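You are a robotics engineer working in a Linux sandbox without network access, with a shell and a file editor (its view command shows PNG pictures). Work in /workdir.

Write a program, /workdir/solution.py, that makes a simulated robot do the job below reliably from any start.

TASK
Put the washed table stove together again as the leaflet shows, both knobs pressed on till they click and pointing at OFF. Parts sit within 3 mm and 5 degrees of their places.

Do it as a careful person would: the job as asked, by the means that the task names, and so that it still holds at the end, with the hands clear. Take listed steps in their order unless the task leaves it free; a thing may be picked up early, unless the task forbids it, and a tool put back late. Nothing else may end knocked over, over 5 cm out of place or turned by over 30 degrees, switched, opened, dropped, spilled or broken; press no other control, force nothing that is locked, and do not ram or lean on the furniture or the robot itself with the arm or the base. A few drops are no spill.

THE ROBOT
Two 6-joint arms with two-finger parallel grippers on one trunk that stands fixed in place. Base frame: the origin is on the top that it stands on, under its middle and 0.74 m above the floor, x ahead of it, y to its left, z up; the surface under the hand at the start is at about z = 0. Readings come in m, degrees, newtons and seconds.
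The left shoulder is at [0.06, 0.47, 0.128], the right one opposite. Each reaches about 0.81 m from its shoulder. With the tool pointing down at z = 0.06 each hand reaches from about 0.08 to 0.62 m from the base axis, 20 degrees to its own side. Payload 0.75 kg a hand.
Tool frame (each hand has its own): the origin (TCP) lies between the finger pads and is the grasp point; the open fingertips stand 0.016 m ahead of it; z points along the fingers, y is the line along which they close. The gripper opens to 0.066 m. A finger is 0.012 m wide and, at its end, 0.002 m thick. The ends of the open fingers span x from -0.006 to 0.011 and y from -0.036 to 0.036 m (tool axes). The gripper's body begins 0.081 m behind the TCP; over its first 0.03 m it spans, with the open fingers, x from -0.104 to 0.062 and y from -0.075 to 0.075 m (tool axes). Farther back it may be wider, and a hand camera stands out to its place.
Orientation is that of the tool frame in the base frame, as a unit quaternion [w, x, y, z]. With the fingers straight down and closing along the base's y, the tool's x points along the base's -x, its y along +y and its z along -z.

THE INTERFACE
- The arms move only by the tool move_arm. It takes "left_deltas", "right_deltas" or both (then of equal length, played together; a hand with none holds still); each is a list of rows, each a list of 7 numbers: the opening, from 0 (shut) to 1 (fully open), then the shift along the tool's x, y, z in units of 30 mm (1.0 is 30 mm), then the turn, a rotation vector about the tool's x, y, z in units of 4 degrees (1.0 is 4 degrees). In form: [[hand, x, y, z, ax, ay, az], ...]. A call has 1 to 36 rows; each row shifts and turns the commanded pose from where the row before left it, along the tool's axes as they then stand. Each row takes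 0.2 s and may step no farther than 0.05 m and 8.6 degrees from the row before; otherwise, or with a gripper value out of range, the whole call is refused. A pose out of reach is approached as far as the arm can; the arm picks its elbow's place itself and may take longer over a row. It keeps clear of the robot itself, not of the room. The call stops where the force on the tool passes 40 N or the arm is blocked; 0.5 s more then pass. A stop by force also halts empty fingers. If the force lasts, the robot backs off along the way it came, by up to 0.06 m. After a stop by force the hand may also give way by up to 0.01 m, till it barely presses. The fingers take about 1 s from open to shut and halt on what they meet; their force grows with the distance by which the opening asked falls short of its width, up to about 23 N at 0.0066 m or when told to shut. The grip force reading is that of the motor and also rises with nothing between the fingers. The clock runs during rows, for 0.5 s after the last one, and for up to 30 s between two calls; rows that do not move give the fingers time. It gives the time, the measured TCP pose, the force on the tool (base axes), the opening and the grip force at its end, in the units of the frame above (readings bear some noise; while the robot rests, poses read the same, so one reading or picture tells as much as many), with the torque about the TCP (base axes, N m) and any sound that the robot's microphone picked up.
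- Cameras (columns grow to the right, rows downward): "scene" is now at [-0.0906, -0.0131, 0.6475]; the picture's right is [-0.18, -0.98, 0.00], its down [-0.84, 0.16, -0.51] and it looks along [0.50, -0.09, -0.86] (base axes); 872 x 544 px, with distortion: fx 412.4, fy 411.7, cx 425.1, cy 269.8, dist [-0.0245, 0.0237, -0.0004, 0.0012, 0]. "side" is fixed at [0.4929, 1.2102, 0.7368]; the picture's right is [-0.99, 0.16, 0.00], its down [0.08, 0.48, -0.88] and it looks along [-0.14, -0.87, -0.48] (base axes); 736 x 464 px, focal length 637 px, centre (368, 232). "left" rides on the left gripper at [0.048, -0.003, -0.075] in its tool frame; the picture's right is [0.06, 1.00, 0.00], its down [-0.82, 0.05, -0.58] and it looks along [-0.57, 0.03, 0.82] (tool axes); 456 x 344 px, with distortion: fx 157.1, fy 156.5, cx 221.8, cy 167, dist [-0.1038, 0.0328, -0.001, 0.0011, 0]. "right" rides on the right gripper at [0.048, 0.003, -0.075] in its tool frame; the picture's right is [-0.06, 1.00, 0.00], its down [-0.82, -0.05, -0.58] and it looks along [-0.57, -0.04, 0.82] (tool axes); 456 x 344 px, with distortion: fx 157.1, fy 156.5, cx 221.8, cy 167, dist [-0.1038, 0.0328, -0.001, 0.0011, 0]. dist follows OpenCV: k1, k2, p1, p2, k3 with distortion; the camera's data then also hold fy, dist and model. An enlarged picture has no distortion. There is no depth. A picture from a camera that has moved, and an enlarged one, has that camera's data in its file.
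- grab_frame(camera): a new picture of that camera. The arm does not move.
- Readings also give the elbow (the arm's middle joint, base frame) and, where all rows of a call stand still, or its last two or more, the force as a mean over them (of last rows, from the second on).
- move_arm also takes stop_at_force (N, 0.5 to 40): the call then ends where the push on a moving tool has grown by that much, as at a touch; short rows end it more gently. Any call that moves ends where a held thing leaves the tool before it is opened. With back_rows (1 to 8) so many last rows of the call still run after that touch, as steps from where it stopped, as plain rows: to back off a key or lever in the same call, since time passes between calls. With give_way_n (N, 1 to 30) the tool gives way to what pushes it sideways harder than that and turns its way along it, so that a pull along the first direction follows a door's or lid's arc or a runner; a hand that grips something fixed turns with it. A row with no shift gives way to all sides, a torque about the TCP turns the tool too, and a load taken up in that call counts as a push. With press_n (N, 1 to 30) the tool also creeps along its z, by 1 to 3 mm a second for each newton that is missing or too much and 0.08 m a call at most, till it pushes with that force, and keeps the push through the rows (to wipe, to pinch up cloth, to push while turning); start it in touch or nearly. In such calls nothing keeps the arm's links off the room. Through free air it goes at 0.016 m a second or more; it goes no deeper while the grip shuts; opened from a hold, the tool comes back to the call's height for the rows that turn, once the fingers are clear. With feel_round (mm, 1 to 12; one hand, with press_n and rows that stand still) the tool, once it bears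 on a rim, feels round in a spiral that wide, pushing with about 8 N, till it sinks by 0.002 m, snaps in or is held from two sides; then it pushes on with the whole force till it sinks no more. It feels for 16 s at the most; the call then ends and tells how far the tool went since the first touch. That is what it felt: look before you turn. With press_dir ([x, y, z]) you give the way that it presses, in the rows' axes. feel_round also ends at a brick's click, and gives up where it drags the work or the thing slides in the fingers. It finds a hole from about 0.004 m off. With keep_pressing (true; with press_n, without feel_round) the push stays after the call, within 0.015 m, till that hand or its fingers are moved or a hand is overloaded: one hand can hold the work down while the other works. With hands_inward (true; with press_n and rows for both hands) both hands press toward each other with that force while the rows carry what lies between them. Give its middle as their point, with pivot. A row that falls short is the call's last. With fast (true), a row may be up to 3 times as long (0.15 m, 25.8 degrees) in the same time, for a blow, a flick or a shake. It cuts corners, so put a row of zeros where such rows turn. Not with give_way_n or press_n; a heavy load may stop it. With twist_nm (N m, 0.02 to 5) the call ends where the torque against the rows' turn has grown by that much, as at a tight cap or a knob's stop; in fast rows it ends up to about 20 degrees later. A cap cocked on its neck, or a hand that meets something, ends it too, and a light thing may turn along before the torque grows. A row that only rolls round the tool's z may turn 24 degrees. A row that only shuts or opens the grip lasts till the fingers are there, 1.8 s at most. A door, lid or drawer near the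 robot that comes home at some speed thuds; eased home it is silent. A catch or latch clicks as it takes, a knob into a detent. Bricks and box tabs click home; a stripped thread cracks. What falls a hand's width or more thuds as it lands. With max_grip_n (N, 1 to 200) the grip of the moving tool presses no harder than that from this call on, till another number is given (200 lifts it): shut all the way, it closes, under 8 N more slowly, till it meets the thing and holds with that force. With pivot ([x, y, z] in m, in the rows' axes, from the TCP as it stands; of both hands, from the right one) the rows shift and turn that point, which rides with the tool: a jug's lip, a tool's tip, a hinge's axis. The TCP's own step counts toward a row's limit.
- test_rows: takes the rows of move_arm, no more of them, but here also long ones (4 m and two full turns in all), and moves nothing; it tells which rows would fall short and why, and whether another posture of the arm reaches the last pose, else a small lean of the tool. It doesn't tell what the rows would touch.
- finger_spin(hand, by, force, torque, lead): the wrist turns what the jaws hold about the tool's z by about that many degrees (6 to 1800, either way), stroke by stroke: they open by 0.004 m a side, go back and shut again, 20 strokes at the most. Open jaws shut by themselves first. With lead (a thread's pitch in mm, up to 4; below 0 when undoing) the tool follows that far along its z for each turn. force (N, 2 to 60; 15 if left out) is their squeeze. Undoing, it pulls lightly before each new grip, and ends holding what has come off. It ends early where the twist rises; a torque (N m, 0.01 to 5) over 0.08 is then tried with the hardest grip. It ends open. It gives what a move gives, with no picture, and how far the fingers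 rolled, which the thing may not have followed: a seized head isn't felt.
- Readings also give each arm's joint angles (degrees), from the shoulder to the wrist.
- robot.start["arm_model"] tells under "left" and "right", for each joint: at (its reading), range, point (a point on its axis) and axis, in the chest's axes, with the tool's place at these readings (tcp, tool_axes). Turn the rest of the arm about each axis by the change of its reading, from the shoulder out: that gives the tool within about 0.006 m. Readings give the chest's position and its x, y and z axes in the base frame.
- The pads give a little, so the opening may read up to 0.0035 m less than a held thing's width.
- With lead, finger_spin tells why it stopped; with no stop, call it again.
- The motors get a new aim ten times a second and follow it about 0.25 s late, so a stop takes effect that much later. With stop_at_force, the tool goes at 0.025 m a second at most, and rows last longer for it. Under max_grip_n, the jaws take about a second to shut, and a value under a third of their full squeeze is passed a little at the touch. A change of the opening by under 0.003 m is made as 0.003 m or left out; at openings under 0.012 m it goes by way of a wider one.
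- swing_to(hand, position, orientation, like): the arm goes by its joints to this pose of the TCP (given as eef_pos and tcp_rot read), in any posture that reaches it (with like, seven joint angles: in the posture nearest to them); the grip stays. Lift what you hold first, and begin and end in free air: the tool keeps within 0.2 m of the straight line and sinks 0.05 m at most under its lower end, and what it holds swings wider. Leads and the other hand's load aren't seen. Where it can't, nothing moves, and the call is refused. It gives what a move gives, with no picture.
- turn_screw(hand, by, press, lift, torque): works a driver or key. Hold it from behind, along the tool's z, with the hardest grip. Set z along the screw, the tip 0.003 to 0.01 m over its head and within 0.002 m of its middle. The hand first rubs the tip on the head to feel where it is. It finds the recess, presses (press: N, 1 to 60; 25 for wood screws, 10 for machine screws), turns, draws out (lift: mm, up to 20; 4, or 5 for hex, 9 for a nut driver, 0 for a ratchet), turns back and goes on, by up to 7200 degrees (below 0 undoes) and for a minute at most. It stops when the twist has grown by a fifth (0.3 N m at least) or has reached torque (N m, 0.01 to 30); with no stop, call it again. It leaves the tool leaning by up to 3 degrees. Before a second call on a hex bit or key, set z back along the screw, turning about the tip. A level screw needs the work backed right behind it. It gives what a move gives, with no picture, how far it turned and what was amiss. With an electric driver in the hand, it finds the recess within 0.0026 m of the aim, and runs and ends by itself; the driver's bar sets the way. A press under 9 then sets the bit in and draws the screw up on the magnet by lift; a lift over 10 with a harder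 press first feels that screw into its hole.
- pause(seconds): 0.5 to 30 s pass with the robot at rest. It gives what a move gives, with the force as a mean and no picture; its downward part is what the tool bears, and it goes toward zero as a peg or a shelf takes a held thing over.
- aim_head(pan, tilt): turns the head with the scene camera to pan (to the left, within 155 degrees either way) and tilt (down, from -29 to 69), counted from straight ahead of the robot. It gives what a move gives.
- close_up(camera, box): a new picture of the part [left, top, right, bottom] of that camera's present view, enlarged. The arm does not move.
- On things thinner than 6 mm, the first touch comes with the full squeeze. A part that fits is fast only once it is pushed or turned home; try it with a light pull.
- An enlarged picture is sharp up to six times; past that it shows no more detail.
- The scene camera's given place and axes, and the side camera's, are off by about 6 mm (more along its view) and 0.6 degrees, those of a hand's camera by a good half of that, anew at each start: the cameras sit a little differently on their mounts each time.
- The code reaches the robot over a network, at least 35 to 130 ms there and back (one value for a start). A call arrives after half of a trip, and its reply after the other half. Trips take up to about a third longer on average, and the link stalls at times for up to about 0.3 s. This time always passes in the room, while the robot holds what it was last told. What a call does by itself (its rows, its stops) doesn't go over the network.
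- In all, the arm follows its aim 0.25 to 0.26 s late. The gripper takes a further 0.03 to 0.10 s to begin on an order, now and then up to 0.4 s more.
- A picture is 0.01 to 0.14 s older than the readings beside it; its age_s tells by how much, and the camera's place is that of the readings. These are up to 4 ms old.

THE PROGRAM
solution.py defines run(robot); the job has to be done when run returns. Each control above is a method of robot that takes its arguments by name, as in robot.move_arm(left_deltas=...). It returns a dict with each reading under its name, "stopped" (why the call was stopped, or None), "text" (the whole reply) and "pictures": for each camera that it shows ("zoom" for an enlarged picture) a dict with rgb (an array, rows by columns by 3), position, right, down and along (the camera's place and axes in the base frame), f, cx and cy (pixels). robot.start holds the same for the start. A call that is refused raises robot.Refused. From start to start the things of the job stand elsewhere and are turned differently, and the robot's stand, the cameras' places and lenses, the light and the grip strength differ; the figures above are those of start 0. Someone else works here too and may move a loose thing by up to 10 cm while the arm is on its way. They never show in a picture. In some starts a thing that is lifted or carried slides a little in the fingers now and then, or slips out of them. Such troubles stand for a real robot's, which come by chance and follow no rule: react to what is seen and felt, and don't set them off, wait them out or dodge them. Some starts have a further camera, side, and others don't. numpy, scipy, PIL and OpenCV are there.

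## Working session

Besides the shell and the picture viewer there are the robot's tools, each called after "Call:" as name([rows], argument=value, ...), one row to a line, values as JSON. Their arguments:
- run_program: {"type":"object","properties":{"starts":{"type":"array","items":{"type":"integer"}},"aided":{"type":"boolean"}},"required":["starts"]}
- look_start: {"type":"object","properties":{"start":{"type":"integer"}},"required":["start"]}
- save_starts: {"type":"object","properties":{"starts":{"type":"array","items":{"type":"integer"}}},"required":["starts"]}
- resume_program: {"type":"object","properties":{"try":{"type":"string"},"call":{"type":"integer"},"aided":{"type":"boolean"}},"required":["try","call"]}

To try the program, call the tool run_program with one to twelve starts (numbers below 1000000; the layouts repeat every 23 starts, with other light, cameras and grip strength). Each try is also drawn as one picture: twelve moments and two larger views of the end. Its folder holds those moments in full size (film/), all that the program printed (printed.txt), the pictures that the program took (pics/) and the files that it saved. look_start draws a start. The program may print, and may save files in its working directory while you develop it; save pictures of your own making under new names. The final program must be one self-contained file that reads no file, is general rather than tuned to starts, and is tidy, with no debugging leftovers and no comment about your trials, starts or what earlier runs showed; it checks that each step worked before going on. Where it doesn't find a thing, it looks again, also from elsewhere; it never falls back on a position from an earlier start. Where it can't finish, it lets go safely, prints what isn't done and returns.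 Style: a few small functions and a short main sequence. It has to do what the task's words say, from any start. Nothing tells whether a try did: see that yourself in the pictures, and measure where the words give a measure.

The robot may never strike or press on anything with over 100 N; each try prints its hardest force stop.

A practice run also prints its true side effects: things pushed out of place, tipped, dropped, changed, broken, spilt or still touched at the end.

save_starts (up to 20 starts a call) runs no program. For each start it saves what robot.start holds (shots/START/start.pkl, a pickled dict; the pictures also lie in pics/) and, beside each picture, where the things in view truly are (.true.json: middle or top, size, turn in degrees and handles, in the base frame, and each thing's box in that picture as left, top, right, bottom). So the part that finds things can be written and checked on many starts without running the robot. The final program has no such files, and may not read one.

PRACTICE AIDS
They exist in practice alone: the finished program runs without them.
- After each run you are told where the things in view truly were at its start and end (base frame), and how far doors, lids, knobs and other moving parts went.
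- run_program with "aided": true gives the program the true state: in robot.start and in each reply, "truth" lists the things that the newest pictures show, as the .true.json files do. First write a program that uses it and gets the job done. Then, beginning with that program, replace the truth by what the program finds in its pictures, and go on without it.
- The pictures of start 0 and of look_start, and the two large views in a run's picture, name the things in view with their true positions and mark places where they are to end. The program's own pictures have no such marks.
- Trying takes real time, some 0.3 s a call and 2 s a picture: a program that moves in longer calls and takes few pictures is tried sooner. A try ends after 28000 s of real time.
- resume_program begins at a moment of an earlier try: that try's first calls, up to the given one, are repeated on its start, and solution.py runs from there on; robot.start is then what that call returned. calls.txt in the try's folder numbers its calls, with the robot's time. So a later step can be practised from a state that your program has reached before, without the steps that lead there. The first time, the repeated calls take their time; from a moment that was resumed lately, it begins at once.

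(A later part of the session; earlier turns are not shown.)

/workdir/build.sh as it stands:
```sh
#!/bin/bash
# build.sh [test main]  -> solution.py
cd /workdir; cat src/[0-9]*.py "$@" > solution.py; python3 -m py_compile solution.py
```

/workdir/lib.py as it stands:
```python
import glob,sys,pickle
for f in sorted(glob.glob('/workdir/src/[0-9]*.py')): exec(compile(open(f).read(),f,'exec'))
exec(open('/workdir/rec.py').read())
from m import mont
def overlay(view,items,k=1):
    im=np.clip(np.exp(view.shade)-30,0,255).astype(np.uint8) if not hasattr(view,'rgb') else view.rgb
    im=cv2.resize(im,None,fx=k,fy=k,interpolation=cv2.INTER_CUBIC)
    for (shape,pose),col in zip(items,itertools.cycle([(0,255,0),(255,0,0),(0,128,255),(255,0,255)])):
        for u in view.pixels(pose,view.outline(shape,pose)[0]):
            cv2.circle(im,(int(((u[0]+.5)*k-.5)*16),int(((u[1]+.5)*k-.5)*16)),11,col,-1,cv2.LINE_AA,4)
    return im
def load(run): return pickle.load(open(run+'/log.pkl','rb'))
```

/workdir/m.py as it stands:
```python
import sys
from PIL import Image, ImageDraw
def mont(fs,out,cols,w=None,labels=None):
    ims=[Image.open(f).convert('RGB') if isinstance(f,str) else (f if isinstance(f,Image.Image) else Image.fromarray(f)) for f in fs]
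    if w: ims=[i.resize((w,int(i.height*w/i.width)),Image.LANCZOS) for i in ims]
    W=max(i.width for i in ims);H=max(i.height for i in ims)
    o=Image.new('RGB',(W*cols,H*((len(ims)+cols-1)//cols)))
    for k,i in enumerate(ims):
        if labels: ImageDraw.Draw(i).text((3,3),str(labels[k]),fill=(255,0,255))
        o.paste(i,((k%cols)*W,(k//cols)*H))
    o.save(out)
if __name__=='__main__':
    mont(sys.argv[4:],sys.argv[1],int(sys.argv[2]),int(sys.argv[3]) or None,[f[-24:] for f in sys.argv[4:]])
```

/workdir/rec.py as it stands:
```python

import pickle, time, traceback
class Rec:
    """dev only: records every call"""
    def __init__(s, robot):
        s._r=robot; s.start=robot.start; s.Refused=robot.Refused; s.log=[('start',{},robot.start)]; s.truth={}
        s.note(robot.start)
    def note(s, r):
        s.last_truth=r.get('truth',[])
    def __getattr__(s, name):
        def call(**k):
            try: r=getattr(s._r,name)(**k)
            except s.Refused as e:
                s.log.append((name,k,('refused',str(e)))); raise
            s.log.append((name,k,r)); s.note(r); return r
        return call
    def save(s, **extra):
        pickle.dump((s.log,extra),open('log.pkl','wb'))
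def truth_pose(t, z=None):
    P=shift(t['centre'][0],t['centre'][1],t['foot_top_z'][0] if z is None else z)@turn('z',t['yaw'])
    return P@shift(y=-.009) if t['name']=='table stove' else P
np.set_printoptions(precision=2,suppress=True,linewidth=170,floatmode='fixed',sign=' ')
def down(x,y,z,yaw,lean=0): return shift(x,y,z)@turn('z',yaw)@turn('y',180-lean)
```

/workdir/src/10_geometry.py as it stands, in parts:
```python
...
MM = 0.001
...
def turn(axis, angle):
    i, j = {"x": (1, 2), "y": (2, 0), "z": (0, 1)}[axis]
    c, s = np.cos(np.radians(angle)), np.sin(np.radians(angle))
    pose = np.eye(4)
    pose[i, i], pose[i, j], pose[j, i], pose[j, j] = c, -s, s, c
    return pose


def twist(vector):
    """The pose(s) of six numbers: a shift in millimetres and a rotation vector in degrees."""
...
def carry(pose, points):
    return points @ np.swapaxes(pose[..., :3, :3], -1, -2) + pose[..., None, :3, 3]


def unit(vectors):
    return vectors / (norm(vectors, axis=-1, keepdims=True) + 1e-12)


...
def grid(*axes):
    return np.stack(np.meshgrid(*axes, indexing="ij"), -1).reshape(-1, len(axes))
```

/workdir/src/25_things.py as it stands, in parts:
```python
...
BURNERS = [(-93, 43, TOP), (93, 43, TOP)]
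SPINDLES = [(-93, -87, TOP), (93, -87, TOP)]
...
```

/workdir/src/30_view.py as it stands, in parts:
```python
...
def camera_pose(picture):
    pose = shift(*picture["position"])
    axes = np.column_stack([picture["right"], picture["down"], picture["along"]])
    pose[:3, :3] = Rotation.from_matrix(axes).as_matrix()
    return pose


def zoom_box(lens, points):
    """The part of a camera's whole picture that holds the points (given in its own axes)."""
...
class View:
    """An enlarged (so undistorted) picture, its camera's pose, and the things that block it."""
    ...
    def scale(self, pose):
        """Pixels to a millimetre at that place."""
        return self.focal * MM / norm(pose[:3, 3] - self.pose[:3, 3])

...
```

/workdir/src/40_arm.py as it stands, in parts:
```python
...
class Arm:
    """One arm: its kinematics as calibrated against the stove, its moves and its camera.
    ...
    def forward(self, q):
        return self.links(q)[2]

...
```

```bash
cd /workdir; python3 - <<'E'
from lib import *
class R: start=pickle.load(open('shots/1/start.pkl','rb'))
np.set_printoptions(precision=1)
for r in('007_start1','007_start17'):
    D=pickle.load(open(f'runs/{r}/fr.pkl','rb'))
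    for g in [i for i,d in enumerate(D) if d['tag']=='go']:
        a=Arm(R,D[g]['side']);Rz=turn('z',-D[g]['cmd'][0])[:3,:3]
        e=[Rz@(a.forward(d['q'])-a.forward(d['cmd']))[:3,3]/MM for d in D[g:g+17]]
        print(D[g]['side'][0],'%.2f'%norm(a.forward(D[g]['q'])[:2,3]-a.shoulder[:2]),'+',e[1],e[7],'-',e[4],'d',e[3],e[6],e[8],'steps',e[11],e[13],e[16])
E
```

```text
l 0.20 + [-4.2  1.1 -5.4] [-3.8  1.1 -6.1] - [-0.2 -0.7 -0.9] d [-2.8  0.1 -3.4] [-1.6  0.2 -3.5] [-3.0  0.6 -3.4] steps [-0.6 -0.1 -0.7] [-1.3 -0.3 -0.9] [-0.7 -0.0 -0.9]
l 0.29 + [-5.2  1.1 -9.7] [ -5.3   1.1 -10.0] - [-0.3 -1.0 -1.1] d [-3.0  0.5 -5.3] [-2.3  0.2 -4.2] [-2.5  0.4 -5.5] steps [-1.6 -0.1 -2.6] [-1.8 -0.2 -2.0] [-1.4 -0.4 -1.5]
l 0.39 + [ -5.3   1.3 -15.2] [ -6.7   1.2 -14.1] - [-1.5 -0.2 -3.5] d [-3.2  0.5 -9.1] [-3.1 -0.0 -9.4] [-3.0  0.1 -8.1] steps [-2.6 -1.1 -5.4] [-2.1 -1.2 -3.4] [-1.6 -1.7 -2.5]
l 0.48 + [ -4.2   2.0 -18.8] [ -5.0   1.4 -19.8] - [-1.9 -1.6 -4.3] d [ -2.3   0.9 -13.1] [ -2.9  -0.5 -10.7] [ -3.3  -0.2 -10.1] steps [-1.4 -1.4 -5.1] [-2.0 -1.5 -5.5] [-2.6 -1.2 -4.9]
l 0.56 + [ -3.9   1.8 -27.2] [ -3.2   2.3 -24.2] - [-1.7 -0.5 -8.0] d [ -3.0   0.8 -17.7] [ -2.5   0.5 -16.0] [ -1.4   1.5 -10.3] steps [ -2.8   0.1 -14.1] [ -2.6  -1.2 -12.4] [-1.7 -1.5 -4.9]
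l 0.62 + [ -3.8   4.2 -30.5] [ -4.0   0.9 -30.0] - [-1.2 -1.1 -6.7] d [ -3.3   0.8 -21.1] [ -4.0  -1.1 -21.3] [ -3.5  -0.2 -20.3] steps [ -2.3  -1.7 -12.8] [-1.6 -2.1 -8.6] [-2.9 -3.0 -7.6]
r 0.33 + [ -4.7   0.9 -10.2] [ -5.9   1.8 -11.6] - [-0.2 -0.9 -2.2] d [-3.9 -0.3 -6.6] [-3.3 -0.4 -6.7] [-2.5  0.3 -7.8] steps [-0.3  0.1 -3.4] [-0.4 -1.0 -1.8] [-0.1 -0.7 -1.6]
r 0.45 + [ -4.6   1.5 -18.6] [ -4.6   0.9 -17.5] - [-1.0 -2.4 -2.7] d [ -2.1  -0.6 -10.6] [ -3.1  -0.7 -10.6] [ -2.9  -0.2 -11.5] steps [-1.1 -1.6 -7.1] [-2.0 -2.4 -6.2] [-1.4 -1.8 -3.0]
r 0.56 + [ -3.8   1.2 -24.0] [ -4.5   1.3 -26.6] - [-1.6 -1.8 -5.2] d [ -2.5  -1.5 -18.6] [ -1.6   0.6 -13.1] [ -1.5  -1.7 -11.1] steps [-1.9 -1.4 -8.4] [-2.9 -1.0 -8.2] [-1.7 -1.0 -5.8]
l 0.20 + [-4.7  0.8 -6.5] [-5.4  1.3 -5.3] - [-1.2  0.3 -0.6] d [-2.6 -0.2 -4.0] [-2.3  0.1 -2.6] [-2.1 -0.1 -2.4] steps [ 0.3 -0.3 -0.6] [-1.1  0.1 -0.9] [-0.3 -0.0 -0.1]
l 0.29 + [-5.0  0.7 -9.5] [-5.5  1.3 -8.9] - [-0.9 -0.9 -1.3] d [-3.1  0.1 -4.8] [-3.8 -0.6 -6.5] [-4.1 -0.3 -4.7] steps [-2.5 -0.8 -2.1] [-1.4 -1.5 -1.1] [-2.0 -1.8 -1.1]
l 0.39 + [ -6.7   2.0 -16.0] [ -4.2   1.2 -14.3] - [ 0.0 -0.9 -2.4] d [-3.3  0.4 -9.8] [-3.4 -0.2 -7.4] [-4.2  0.9 -7.1] steps [-2.7  0.3 -3.2] [-2.4 -0.8 -1.4] [-2.2 -2.4 -2.5]
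l 0.48 + [ -4.5   3.3 -19.7] [ -6.6   1.8 -20.0] - [-2.8 -2.7 -4.1] d [ -3.0   0.0 -11.7] [ -3.3  -0.3 -10.9] [-3.9  1.5 -8.0] steps [-3.1 -0.4 -5.3] [-2.8 -0.9 -4.4] [-1.4 -1.8 -3.2]
l 0.56 + [ -3.3   1.9 -25.6] [ -3.6   2.2 -24.7] - [-1.8 -0.9 -6.7] d [ -2.8   1.1 -23.8] [-2.3 -0.1 -9.7] [ -2.2   0.9 -14.6] steps [ -2.1  -1.0 -11.1] [ -1.8  -1.2 -11.8] [-2.0 -2.7 -8.2]
l 0.62 + [ -5.3   2.7 -30.0] [ -4.5   1.9 -32.2] - [-1.8 -0.9 -9.1] d [ -3.0   0.9 -17.4] [ -2.0   1.3 -16.2] [ -2.7  -1.1 -15.9] steps [-1.8 -3.3 -9.3] [-1.9 -4.7 -6.8] [-1.1 -2.1 -5.5]
r 0.33 + [ -5.9   0.4 -10.3] [ -5.9   1.8 -12.0] - [ 0.1 -1.3 -0.6] d [-3.6  0.0 -6.4] [-2.4 -0.4 -5.2] [ 0.0  0.3 -5.3] steps [ 0.5 -0.9 -3.4] [ 0.6 -0.9 -2.2] [-0.5 -1.4 -1.2]
r 0.45 + [ -3.9   1.2 -17.9] [ -6.0  -0.4 -16.9] - [-0.2 -2.0 -2.9] d [-1.7  0.3 -7.3] [ -3.7  -0.5 -11.0] [-2.9 -1.6 -9.1] steps [-1.0 -2.7 -4.8] [-0.9 -2.8 -3.4] [-1.0 -1.6 -3.0]
r 0.56 + [ -3.3   1.9 -19.7] [ -2.3   2.0 -22.2] - [-2.7 -2.3 -6.0] d [ -3.0   0.4 -17.1] [-2.4  0.2 -8.5] [-2.0 -1.2 -8.1] steps [ -3.6  -2.1 -17.0] [-3.3 -1.9 -9.9] [-1.9 -1.7 -9.1]
```

```bash
cd /workdir; python3 - <<'E'
from lib import *
np.set_printoptions(precision=1)
L=pickle.load(open('runs/004_start1/log.pkl','rb'))
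last=None;n=0
for e in L:
    h=e['h'];r=e['r']
    if h+'_eef_pos' not in r: continue
    if e['tag'] in('pause','small') and n<24:
        n+=1
        print(e['tag'],(np.array(r[h+'_eef_pos'])-last['r'][h+'_eef_pos'])*1000,'cmd',(e['cmd'][0]-last['cmd'][0])*1000,(np.array(r[h+'_joint angles'])-last['r'][h+'_joint angles'])[[0,1,3,4,5,6]])
    last=e
class R: start=pickle.load(open('shots/1/start.pkl','rb'))
for r in('007_start17',):
    D=pickle.load(open(f'runs/{r}/fr.pkl','rb'))
    for g in [i for i,d in enumerate(D) if d['tag']=='go']:
        a=Arm(R,D[g]['side']);Rz=turn('z',-D[g]['cmd'][0])[:3,:3]
        e=np.array([Rz@(a.forward(d['q']))[:3,3]/MM for d in D[g:g+17]])
        print('wait',e[2]-e[1],e[5]-e[4],'tang steps',np.diff(e[8:,1]),'z',np.diff(e[8:,2]))
E
```

```text
small [-13.7  -9.8  -0.2] cmd [-13.6  -9.4  -0.9] [ 1.8  0.4 -0.6 -0.1  0.1  1.9]
small [12.0  9.8 -3.3] cmd [ 11.4  10.5   2.0] [-1.6 -0.1  0.7  0.0  0.0 -1.3]
small [11.3 -5.3  1.8] cmd [12.7 -6.6 -3.0] [-0.8  2.9 -5.5  0.0  2.0 -0.8]
small [ 0.8  6.4 -7.6] cmd [-0.4  8.8  5.2] [-0.4 -0.2  1.8  0.0 -0.2 -0.5]
small [-12.5  -9.1   1.2] cmd [-12.8 -11.5  -2.5] [ 1.7 -0.1  0.0  0.0 -0.1  1.4]
small [ 3.0 -0.2 -0.6] cmd [ 3.1  2.1 -4.3] [-0.3  0.0  0.2  0.0 -0.6  0.0]
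pause [ 0.1  0.2 -0.2] cmd [ 0.0  0.0  0.0] [ 0.0  0.0  0.0  0.0 -0.1  0.0]
small [-1.7  3.9 -0.4] cmd [-1.0  4.3  0.2] [ 0.0 -0.8  1.4  0.0 -0.5 -0.1]
small [ 1.9 -5.7 10.4] cmd [ 1.0 -7.8  2.2] [ 0.1  0.0 -2.0  0.0  0.8  0.0]
small [-4.5  5.7 -4.2] cmd [-5.2  6.9  5.3] [ 0.3 -0.5  1.6  0.0  0.0  0.2]
small [ -4.3 -14.3   5.2] cmd [ -2.5 -15.7  -4.5] [ 1.1  1.4 -3.3  0.0  0.8  0.9]
small [19.4  5.5 -4.9] cmd [20.4  7.3 -9.3] [-2.4  0.4  0.4 -0.1 -1.3 -2.0]
small [-8.6  0.6 -5.9] cmd [-9.8  0.8  3.7] [ 0.9  0.1  1.0  0.0  0.0  0.6]
pause [-0.1  0.1  0.0] cmd [ 0.0  0.0  0.0] [ 0.0 -0.1  0.0  0.0  0.0  0.0]
small [ 1.1 -1.0  2.6] cmd [ 2.5 -3.2 -1.2] [-0.1  0.0 -0.4 -0.1  0.0  0.1]
small [-1.0  0.8 -8.6] cmd [-5.3  2.6 -4.7] [ 0.1  0.0  1.5 -0.1 -1.1  0.3]
small [-0.4  0.7  0.7] cmd [ 0.6 -0.4  4.2] [ 0.1 -0.1 -0.1  0.0  0.3  0.1]
small [-0.1 -0.5  9.4] cmd [ 2.5 -0.4  5.4] [ 0.0  0.0 -1.6  0.0  1.3  0.0]
small [ 0.2 -0.2 -5.7] cmd [-1.9  0.8 -7.1] [ 0.0  0.0  1.1  0.0 -1.1  0.0]
small [-2.0 -2.5 10.5] cmd [-1.0 -5.6  5.9] [ 0.3  0.0 -1.9 -0.1  1.1  0.3]
pause [ 0.1 -0.7  1.8] cmd [ 0.0  0.0  0.0] [ 0.0  0.0 -0.3  0.0  0.2  0.0]
small [-0.7  0.1  1.3] cmd [-2.2 -1.4  2.4] [ 0.0 -0.4  0.3  0.2 -0.2  0.4]
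small [-2.6  3.6  0.8] cmd [-2.3  3.6 -1.4] [ 0.0 -0.8  1.1  0.0 -0.2  0.1]
small [-1.0 -8.3  5.6] cmd [ 1.2 -9.2 -2.1] [ 0.7  0.1 -1.3  0.0  0.0  0.6]
wait [ 0.8 -0.3  1.0] [-0.2 -0.1 -0.2] tang steps [ 0.3  0.1  0.5  1.0  0.0 -0.1  0.9  0.1] z [-1.3 -0.1 -0.1 -0.8 -1.7 -0.4 -1.6 -0.4]
wait [ 0.8 -0.6  1.3] [-0.3  0.5 -0.3] tang steps [ 0.0 -0.0  0.8  0.5 -0.4  0.1  0.4  0.4] z [ 0.0 -1.0 -0.5 -0.5 -1.2 -1.7 -1.5 -0.8]
wait [ 1.0 -0.2  0.8] [-0.3  0.1 -0.4] tang steps [ 0.0  0.0  1.0  0.0 -0.0 -0.1 -0.0 -0.0] z [ 0.1 -0.1 -1.0 -1.1 -0.4 -1.8 -2.8 -1.3]
wait [ 0.5 -0.3  0.9] [-0.3  0.3 -0.4] tang steps [-0.0 -0.2  0.0  0.9 -0.1  1.1 -0.0 -0.3] z [-0.1 -1.4 -1.4 -1.4 -1.4 -0.4 -3.0 -0.9]
wait [ 0.5 -0.3  2.2] [ 0.1  0.3 -0.4] tang steps [ 0.0 -0.1  0.1  1.2 -0.0  0.3  0.0  0.1] z [ 0.1  1.7 -4.5 -4.9  0.0  0.1 -0.5 -2.1]
wait [ 0.0 -0.3  1.1] [-0.0 -0.0 -0.2] tang steps [-0.1  0.4 -0.4  0.1 -0.2  1.5  0.9  2.2] z [ 1.2 -0.2 -2.0 -0.6 -1.9 -2.2 -3.7 -0.3]
wait [ 0.3 -0.1  0.5] [-0.4  0.1 -0.4] tang steps [ 0.2 -0.1  0.0  0.5  0.3  0.1  0.4  0.4] z [-1.1 -0.8 -0.5 -1.6 -0.1 -0.7 -1.5 -1.0]
wait [ 0.2 -0.1  0.5] [-0.2  0.1 -0.3] tang steps [ 0.1 -0.3  0.9  0.4  0.6  1.1  0.9  0.8] z [ 0.1 -1.0 -0.1 -2.0 -0.2 -1.5 -1.4 -1.9]
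wait [ 0.1 -0.2  0.7] [-0.1  0.0 -0.3] tang steps [ 0.3  0.1  0.6  1.5  0.1  1.0  0.3  0.9] z [-5.3 -9.5 -0.3  0.9  2.0  0.5 -1.8 -4.0]
```

```bash
cd /workdir; python3 - <<'E'
from lib import *
log,ex=load('runs/006_start17')
V=ex['views']
ims=[]
for i in(18,19):
    im=V[i]['pic']['rgb'].astype(float)
    im=(np.clip(im/255,0,1)**.45*255).astype(np.uint8)
    ims.append(cv2.resize(im[120:],None,fx=3,fy=3,interpolation=cv2.INTER_CUBIC))
    print({k:v for k,v in V[i]['pic'].items() if k in('f','cx','cy')},V[i]['width'])
mont(ims,'v/a.png',1)
E
```

```text
{'f': 239.6, 'cx': 222.8, 'cy': 205.6} 0.066
{'f': 239.6, 'cx': 222.8, 'cy': 205.6} 0.03
```

View /workdir/v/a.png

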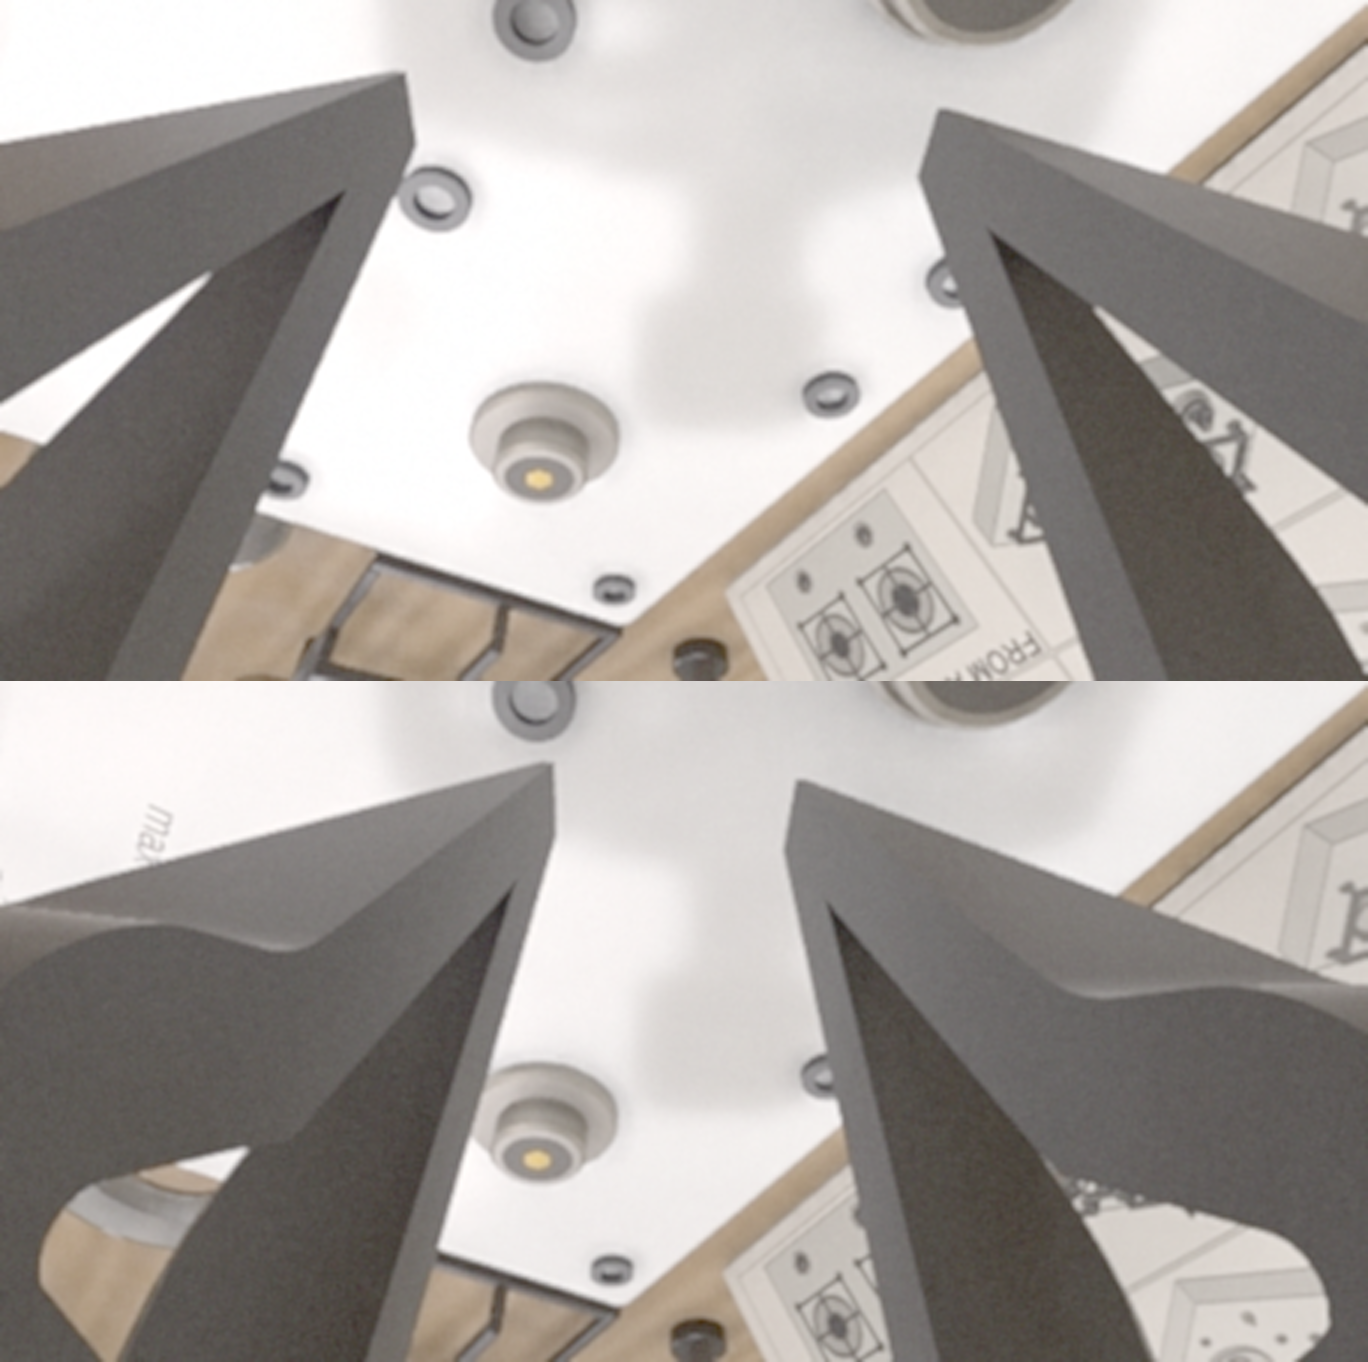

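```bash
cd /workdir; cat > a10.py <<'E'
from lib import *
log,ex=load('runs/006_start17')
class R: start=log[0][2]
a=Arm(R,'left');V=ex['views'];p=V[18]['pic']
print('given',a.given_mount[:3,3]*1000,'cal',(inv(V[18]['tool'])@V[18]['pose'])[:3,3]*1000)
O={(66,-1):dict(t1=(403,73),t2=(414,146),far=(185,680),out=(0,143),inn=(0,231)),(66,1):dict(t1=(940,110),t2=(920,178),far=(1105,680),out=(1367,236),inn=(1367,325)),
(30,-1):dict(t1=(552,83),t2=(555,155),far=(405,680),out=(0,226),inn=(315,258)),(30,1):dict(t1=(799,99),t2=(785,172),far=(893,680),out=(1300,288),inn=(1060,305))}
def ray(u): return np.r_[(np.array([(u[0]+.5)/3-.5,(u[1]+.5)/3-.5+120])-[p['cx'],p['cy']])/p['f'],1]
def res(x,show=False):
    M=a.given_mount@twist(x[:6]);o=M[:3,3]*1000;r=[]
    g=dict(t1=[x[6],0,16],t2=[x[7],0,16+x[15]])
    for (w,s),d in O.items():
        def P(v): return np.array([v[0],s*(w/2+x[14]+v[1]),v[2]])
        for k,u in d.items():
            e=unit(M[:3,:3]@ray(u))
            if k in g: r+=list(np.cross(P(g[k])-o,e))
            else:
                A,B={'far':(g['t2'],[x[8],0,-34]),'inn':(g['t1'],[x[9],0,-34]),'out':([x[6],x[12],16],[x[10],x[11],-34])}[k]
                r.append(unit(np.cross(P(A)-o,P(B)-o))@e*70)
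    if show: print(np.array(r),o)
    return np.r_[np.array(r)/.15,x[:6]/[3,3,4,.35,.35,.35],(x[7]+6)/.3,(x[12]-2)/.5,x[13],x[14]/.5,x[15]/.1]
x0=np.r_[np.zeros(6),6,-6,-15,15,15,20,2,0,0,0]
s=least_squares(res,x0);res(s.x,True);print(s.x);print(np.sqrt(np.diag(inv(s.jac.T@s.jac))))
E
python3 a10.py
```

```text
given [ 46.78  -3.48 -74.56] cal [ 41.79  -3.05 -69.90]
[ 0.47  0.13  0.24  0.50  0.14  0.31 -1.17  0.04 -0.80 -0.28 -0.17 -0.04 -0.32  0.03 -0.18  0.14  0.02  1.12 -0.87  0.08 -0.34 -0.91  0.11 -0.46  1.09  0.01  1.01  0.68
  0.07  0.26  0.78 -0.29  0.47 -1.07  0.02 -0.64] [ 41.46  -2.09 -74.55]
[  1.08   4.41   3.10  -0.07  -0.26  -0.49   4.64  -5.95 -13.28  17.37  16.43  17.09   2.01   0.00   2.24  -0.00]
[ 0.14  0.64  0.49  0.34  0.09  0.06  0.33  0.30  0.47  0.46  0.69  1.67  0.50  1.00  0.11  0.10]
```

```bash
cd /workdir; sed -i "s/\[x\[8\],0,-34\]/[x[8],x[13],-34]/; s/\[x\[9\],0,-34\]/[x[9],x[13],-34]/; s/,x\[13\],x\[14\]\/.5/,x[13]\/20,x[14]\/1/" a10.py; python3 a10.py
```

```text
given [ 46.78  -3.48 -74.56] cal [ 41.79  -3.05 -69.90]
[ 0.08  0.08  0.06  0.08  0.15  0.10 -0.47  0.07  0.04  0.08 -0.17  0.11  0.01  0.02 -0.00 -0.60 -0.01  0.32  0.02  0.04  0.01 -0.09  0.11 -0.03 -0.15  0.07  0.31 -0.04
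  0.04 -0.03  0.05 -0.27  0.08  0.07  0.12  0.05] [ 38.14  -2.84 -68.38]
[  0.15   3.53  10.04  -0.04   0.23  -0.40   3.96  -5.94 -23.94  13.84  14.20  22.25   2.04   4.93   0.24  -0.00]
[ 0.20  0.61  0.60  0.34  0.13  0.06  0.33  0.30  0.82  0.50  0.79  2.06  0.50  0.29  0.15  0.10]
```

```bash
cd /workdir; cat > t3.py <<'E'
def run(robot):
    robot=Rec(robot); views=[]
    lens=robot.start['pictures']['side'];C=camera_pose(lens)
    for t in robot.start['truth']:
        if t['name'] in('leaflet','thumb nut','lamp lens'): continue
        P=truth_pose(t)
        if t['name']=='table stove': spots=[(carry(P,np.array([b])*MM)[0],.025) for b in BURNERS+SPINDLES]
        elif t['centre'][1]<0 and 'small' not in t['name']: continue
        else: spots=[(P[:3,3],t['size'][0]*.55)]
        for c,h in spots:
            pic=robot.close_up(camera='side',box=zoom_box(lens,carry(inv(C),c+grid([-h,h],[-h,h],[0,.03]))))['pictures']['zoom']
            views.append(dict(name=t['name'],pic=pic,pose=camera_pose(pic),obj=P))
    robot.save(views=views)
E
./build.sh rec.py t3.py
```

```text
(no output)
```

Call:
run_program(starts=[2], aided=true)

```text
start 2: the program ran to its end; ended at 1 s after 12 calls; force stops 0; side effects: none; picture: runs/008_start2/film.png
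truly, at the start (base frame, m): table stove middle [0.308, -0.048, 0.04], turned -91.0 degrees; drip dish middle [-0.005, 0.147, 0.007], turned -40.0 degrees; large burner crown middle [0.204, 0.411, 0.011], turned 138.0 degrees; large flame cap middle [0.396, 0.41, 0.005], turned -176.0 degrees; pan stand middle [0.381, 0.261, 0.025], turned -95.0 degrees; knob bezel middle [0.183, 0.266, 0.004], turned -114.0 degrees; drip dish middle [0.173, -0.328, 0.007], turned 94.0 degrees; small burner crown middle [0.481, -0.427, 0.011], turned -7.0 degrees; small flame cap middle [0.329, -0.527, 0.005], turned -68.0 degrees; pan stand middle [0.367, -0.335, 0.025], turned -176.0 degrees; knob bezel middle [0.548, -0.273, 0.004], turned 173.0 degrees; stove knob middle [0.534, 0.307, 0.014], turned 78.0 degrees; stove knob middle [0.552, -0.444, 0.014], turned -11.0 degrees; leaflet middle [0.59, -0.003, 0.133], turned -93.0 degrees
truly, at the end (base frame, m): table stove middle [0.308, -0.048, 0.04], turned -91.0 degrees; drip dish middle [-0.005, 0.147, 0.007], turned -40.0 degrees; large burner crown middle [0.204, 0.411, 0.011], turned 138.0 degrees; large flame cap middle [0.396, 0.41, 0.005], turned -176.0 degrees; pan stand middle [0.381, 0.261, 0.025], turned -95.0 degrees; knob bezel middle [0.183, 0.266, 0.004], turned -114.0 degrees; drip dish middle [0.173, -0.328, 0.007], turned 94.0 degrees; small burner crown middle [0.481, -0.427, 0.011], turned -7.0 degrees; small flame cap middle [0.329, -0.527, 0.005], turned -68.0 degrees; pan stand middle [0.367, -0.335, 0.025], turned -176.0 degrees; knob bezel middle [0.548, -0.273, 0.004], turned 173.0 degrees; stove knob middle [0.534, 0.307, 0.014], turned 78.0 degrees; stove knob middle [0.552, -0.444, 0.014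], turned -11.0 degrees; leaflet middle [0.59, -0.003, 0.133], turned -93.0 degrees
```

```bash
cd /workdir; python3 - <<'E'
from lib import *
log,ex=load('runs/008_start2')
V=ex['views']
ims=[]
for v in V:
    w=View(v['pic'],v['pose']);im=v['pic']['rgb']
    im=(np.clip(im/255,0,1)**.7*255).astype(np.uint8)
    if v['name']!='pan stand' and v['name']!='drip dish': im=cv2.resize(im[72:392,168:568],None,fx=1.5,fy=1.5,interpolation=cv2.INTER_CUBIC)
    else: im=cv2.resize(im,None,fx=600/736,fy=600/736,interpolation=cv2.INTER_AREA)
    ims.append(im);print(v['name'],round(w.scale(v['obj']),2),np.degrees(np.arcsin(unit(v['pose'][:3,3]-v['obj'][:3,3])[2])).round(1))
mont(ims,'v/a.png',3)
E
```

```text
table stove 3.32 20.1
table stove 3.32 20.1
table stove 3.32 20.1
table stove 3.35 20.1
drip dish 3.79 23.0
large burner crown 5.42 34.1
large flame cap 5.43 34.1
pan stand 4.17 28.0
knob bezel 4.53 27.9
small burner crown 2.44 14.6
small flame cap 2.3 13.8
stove knob 4.59 28.3
```

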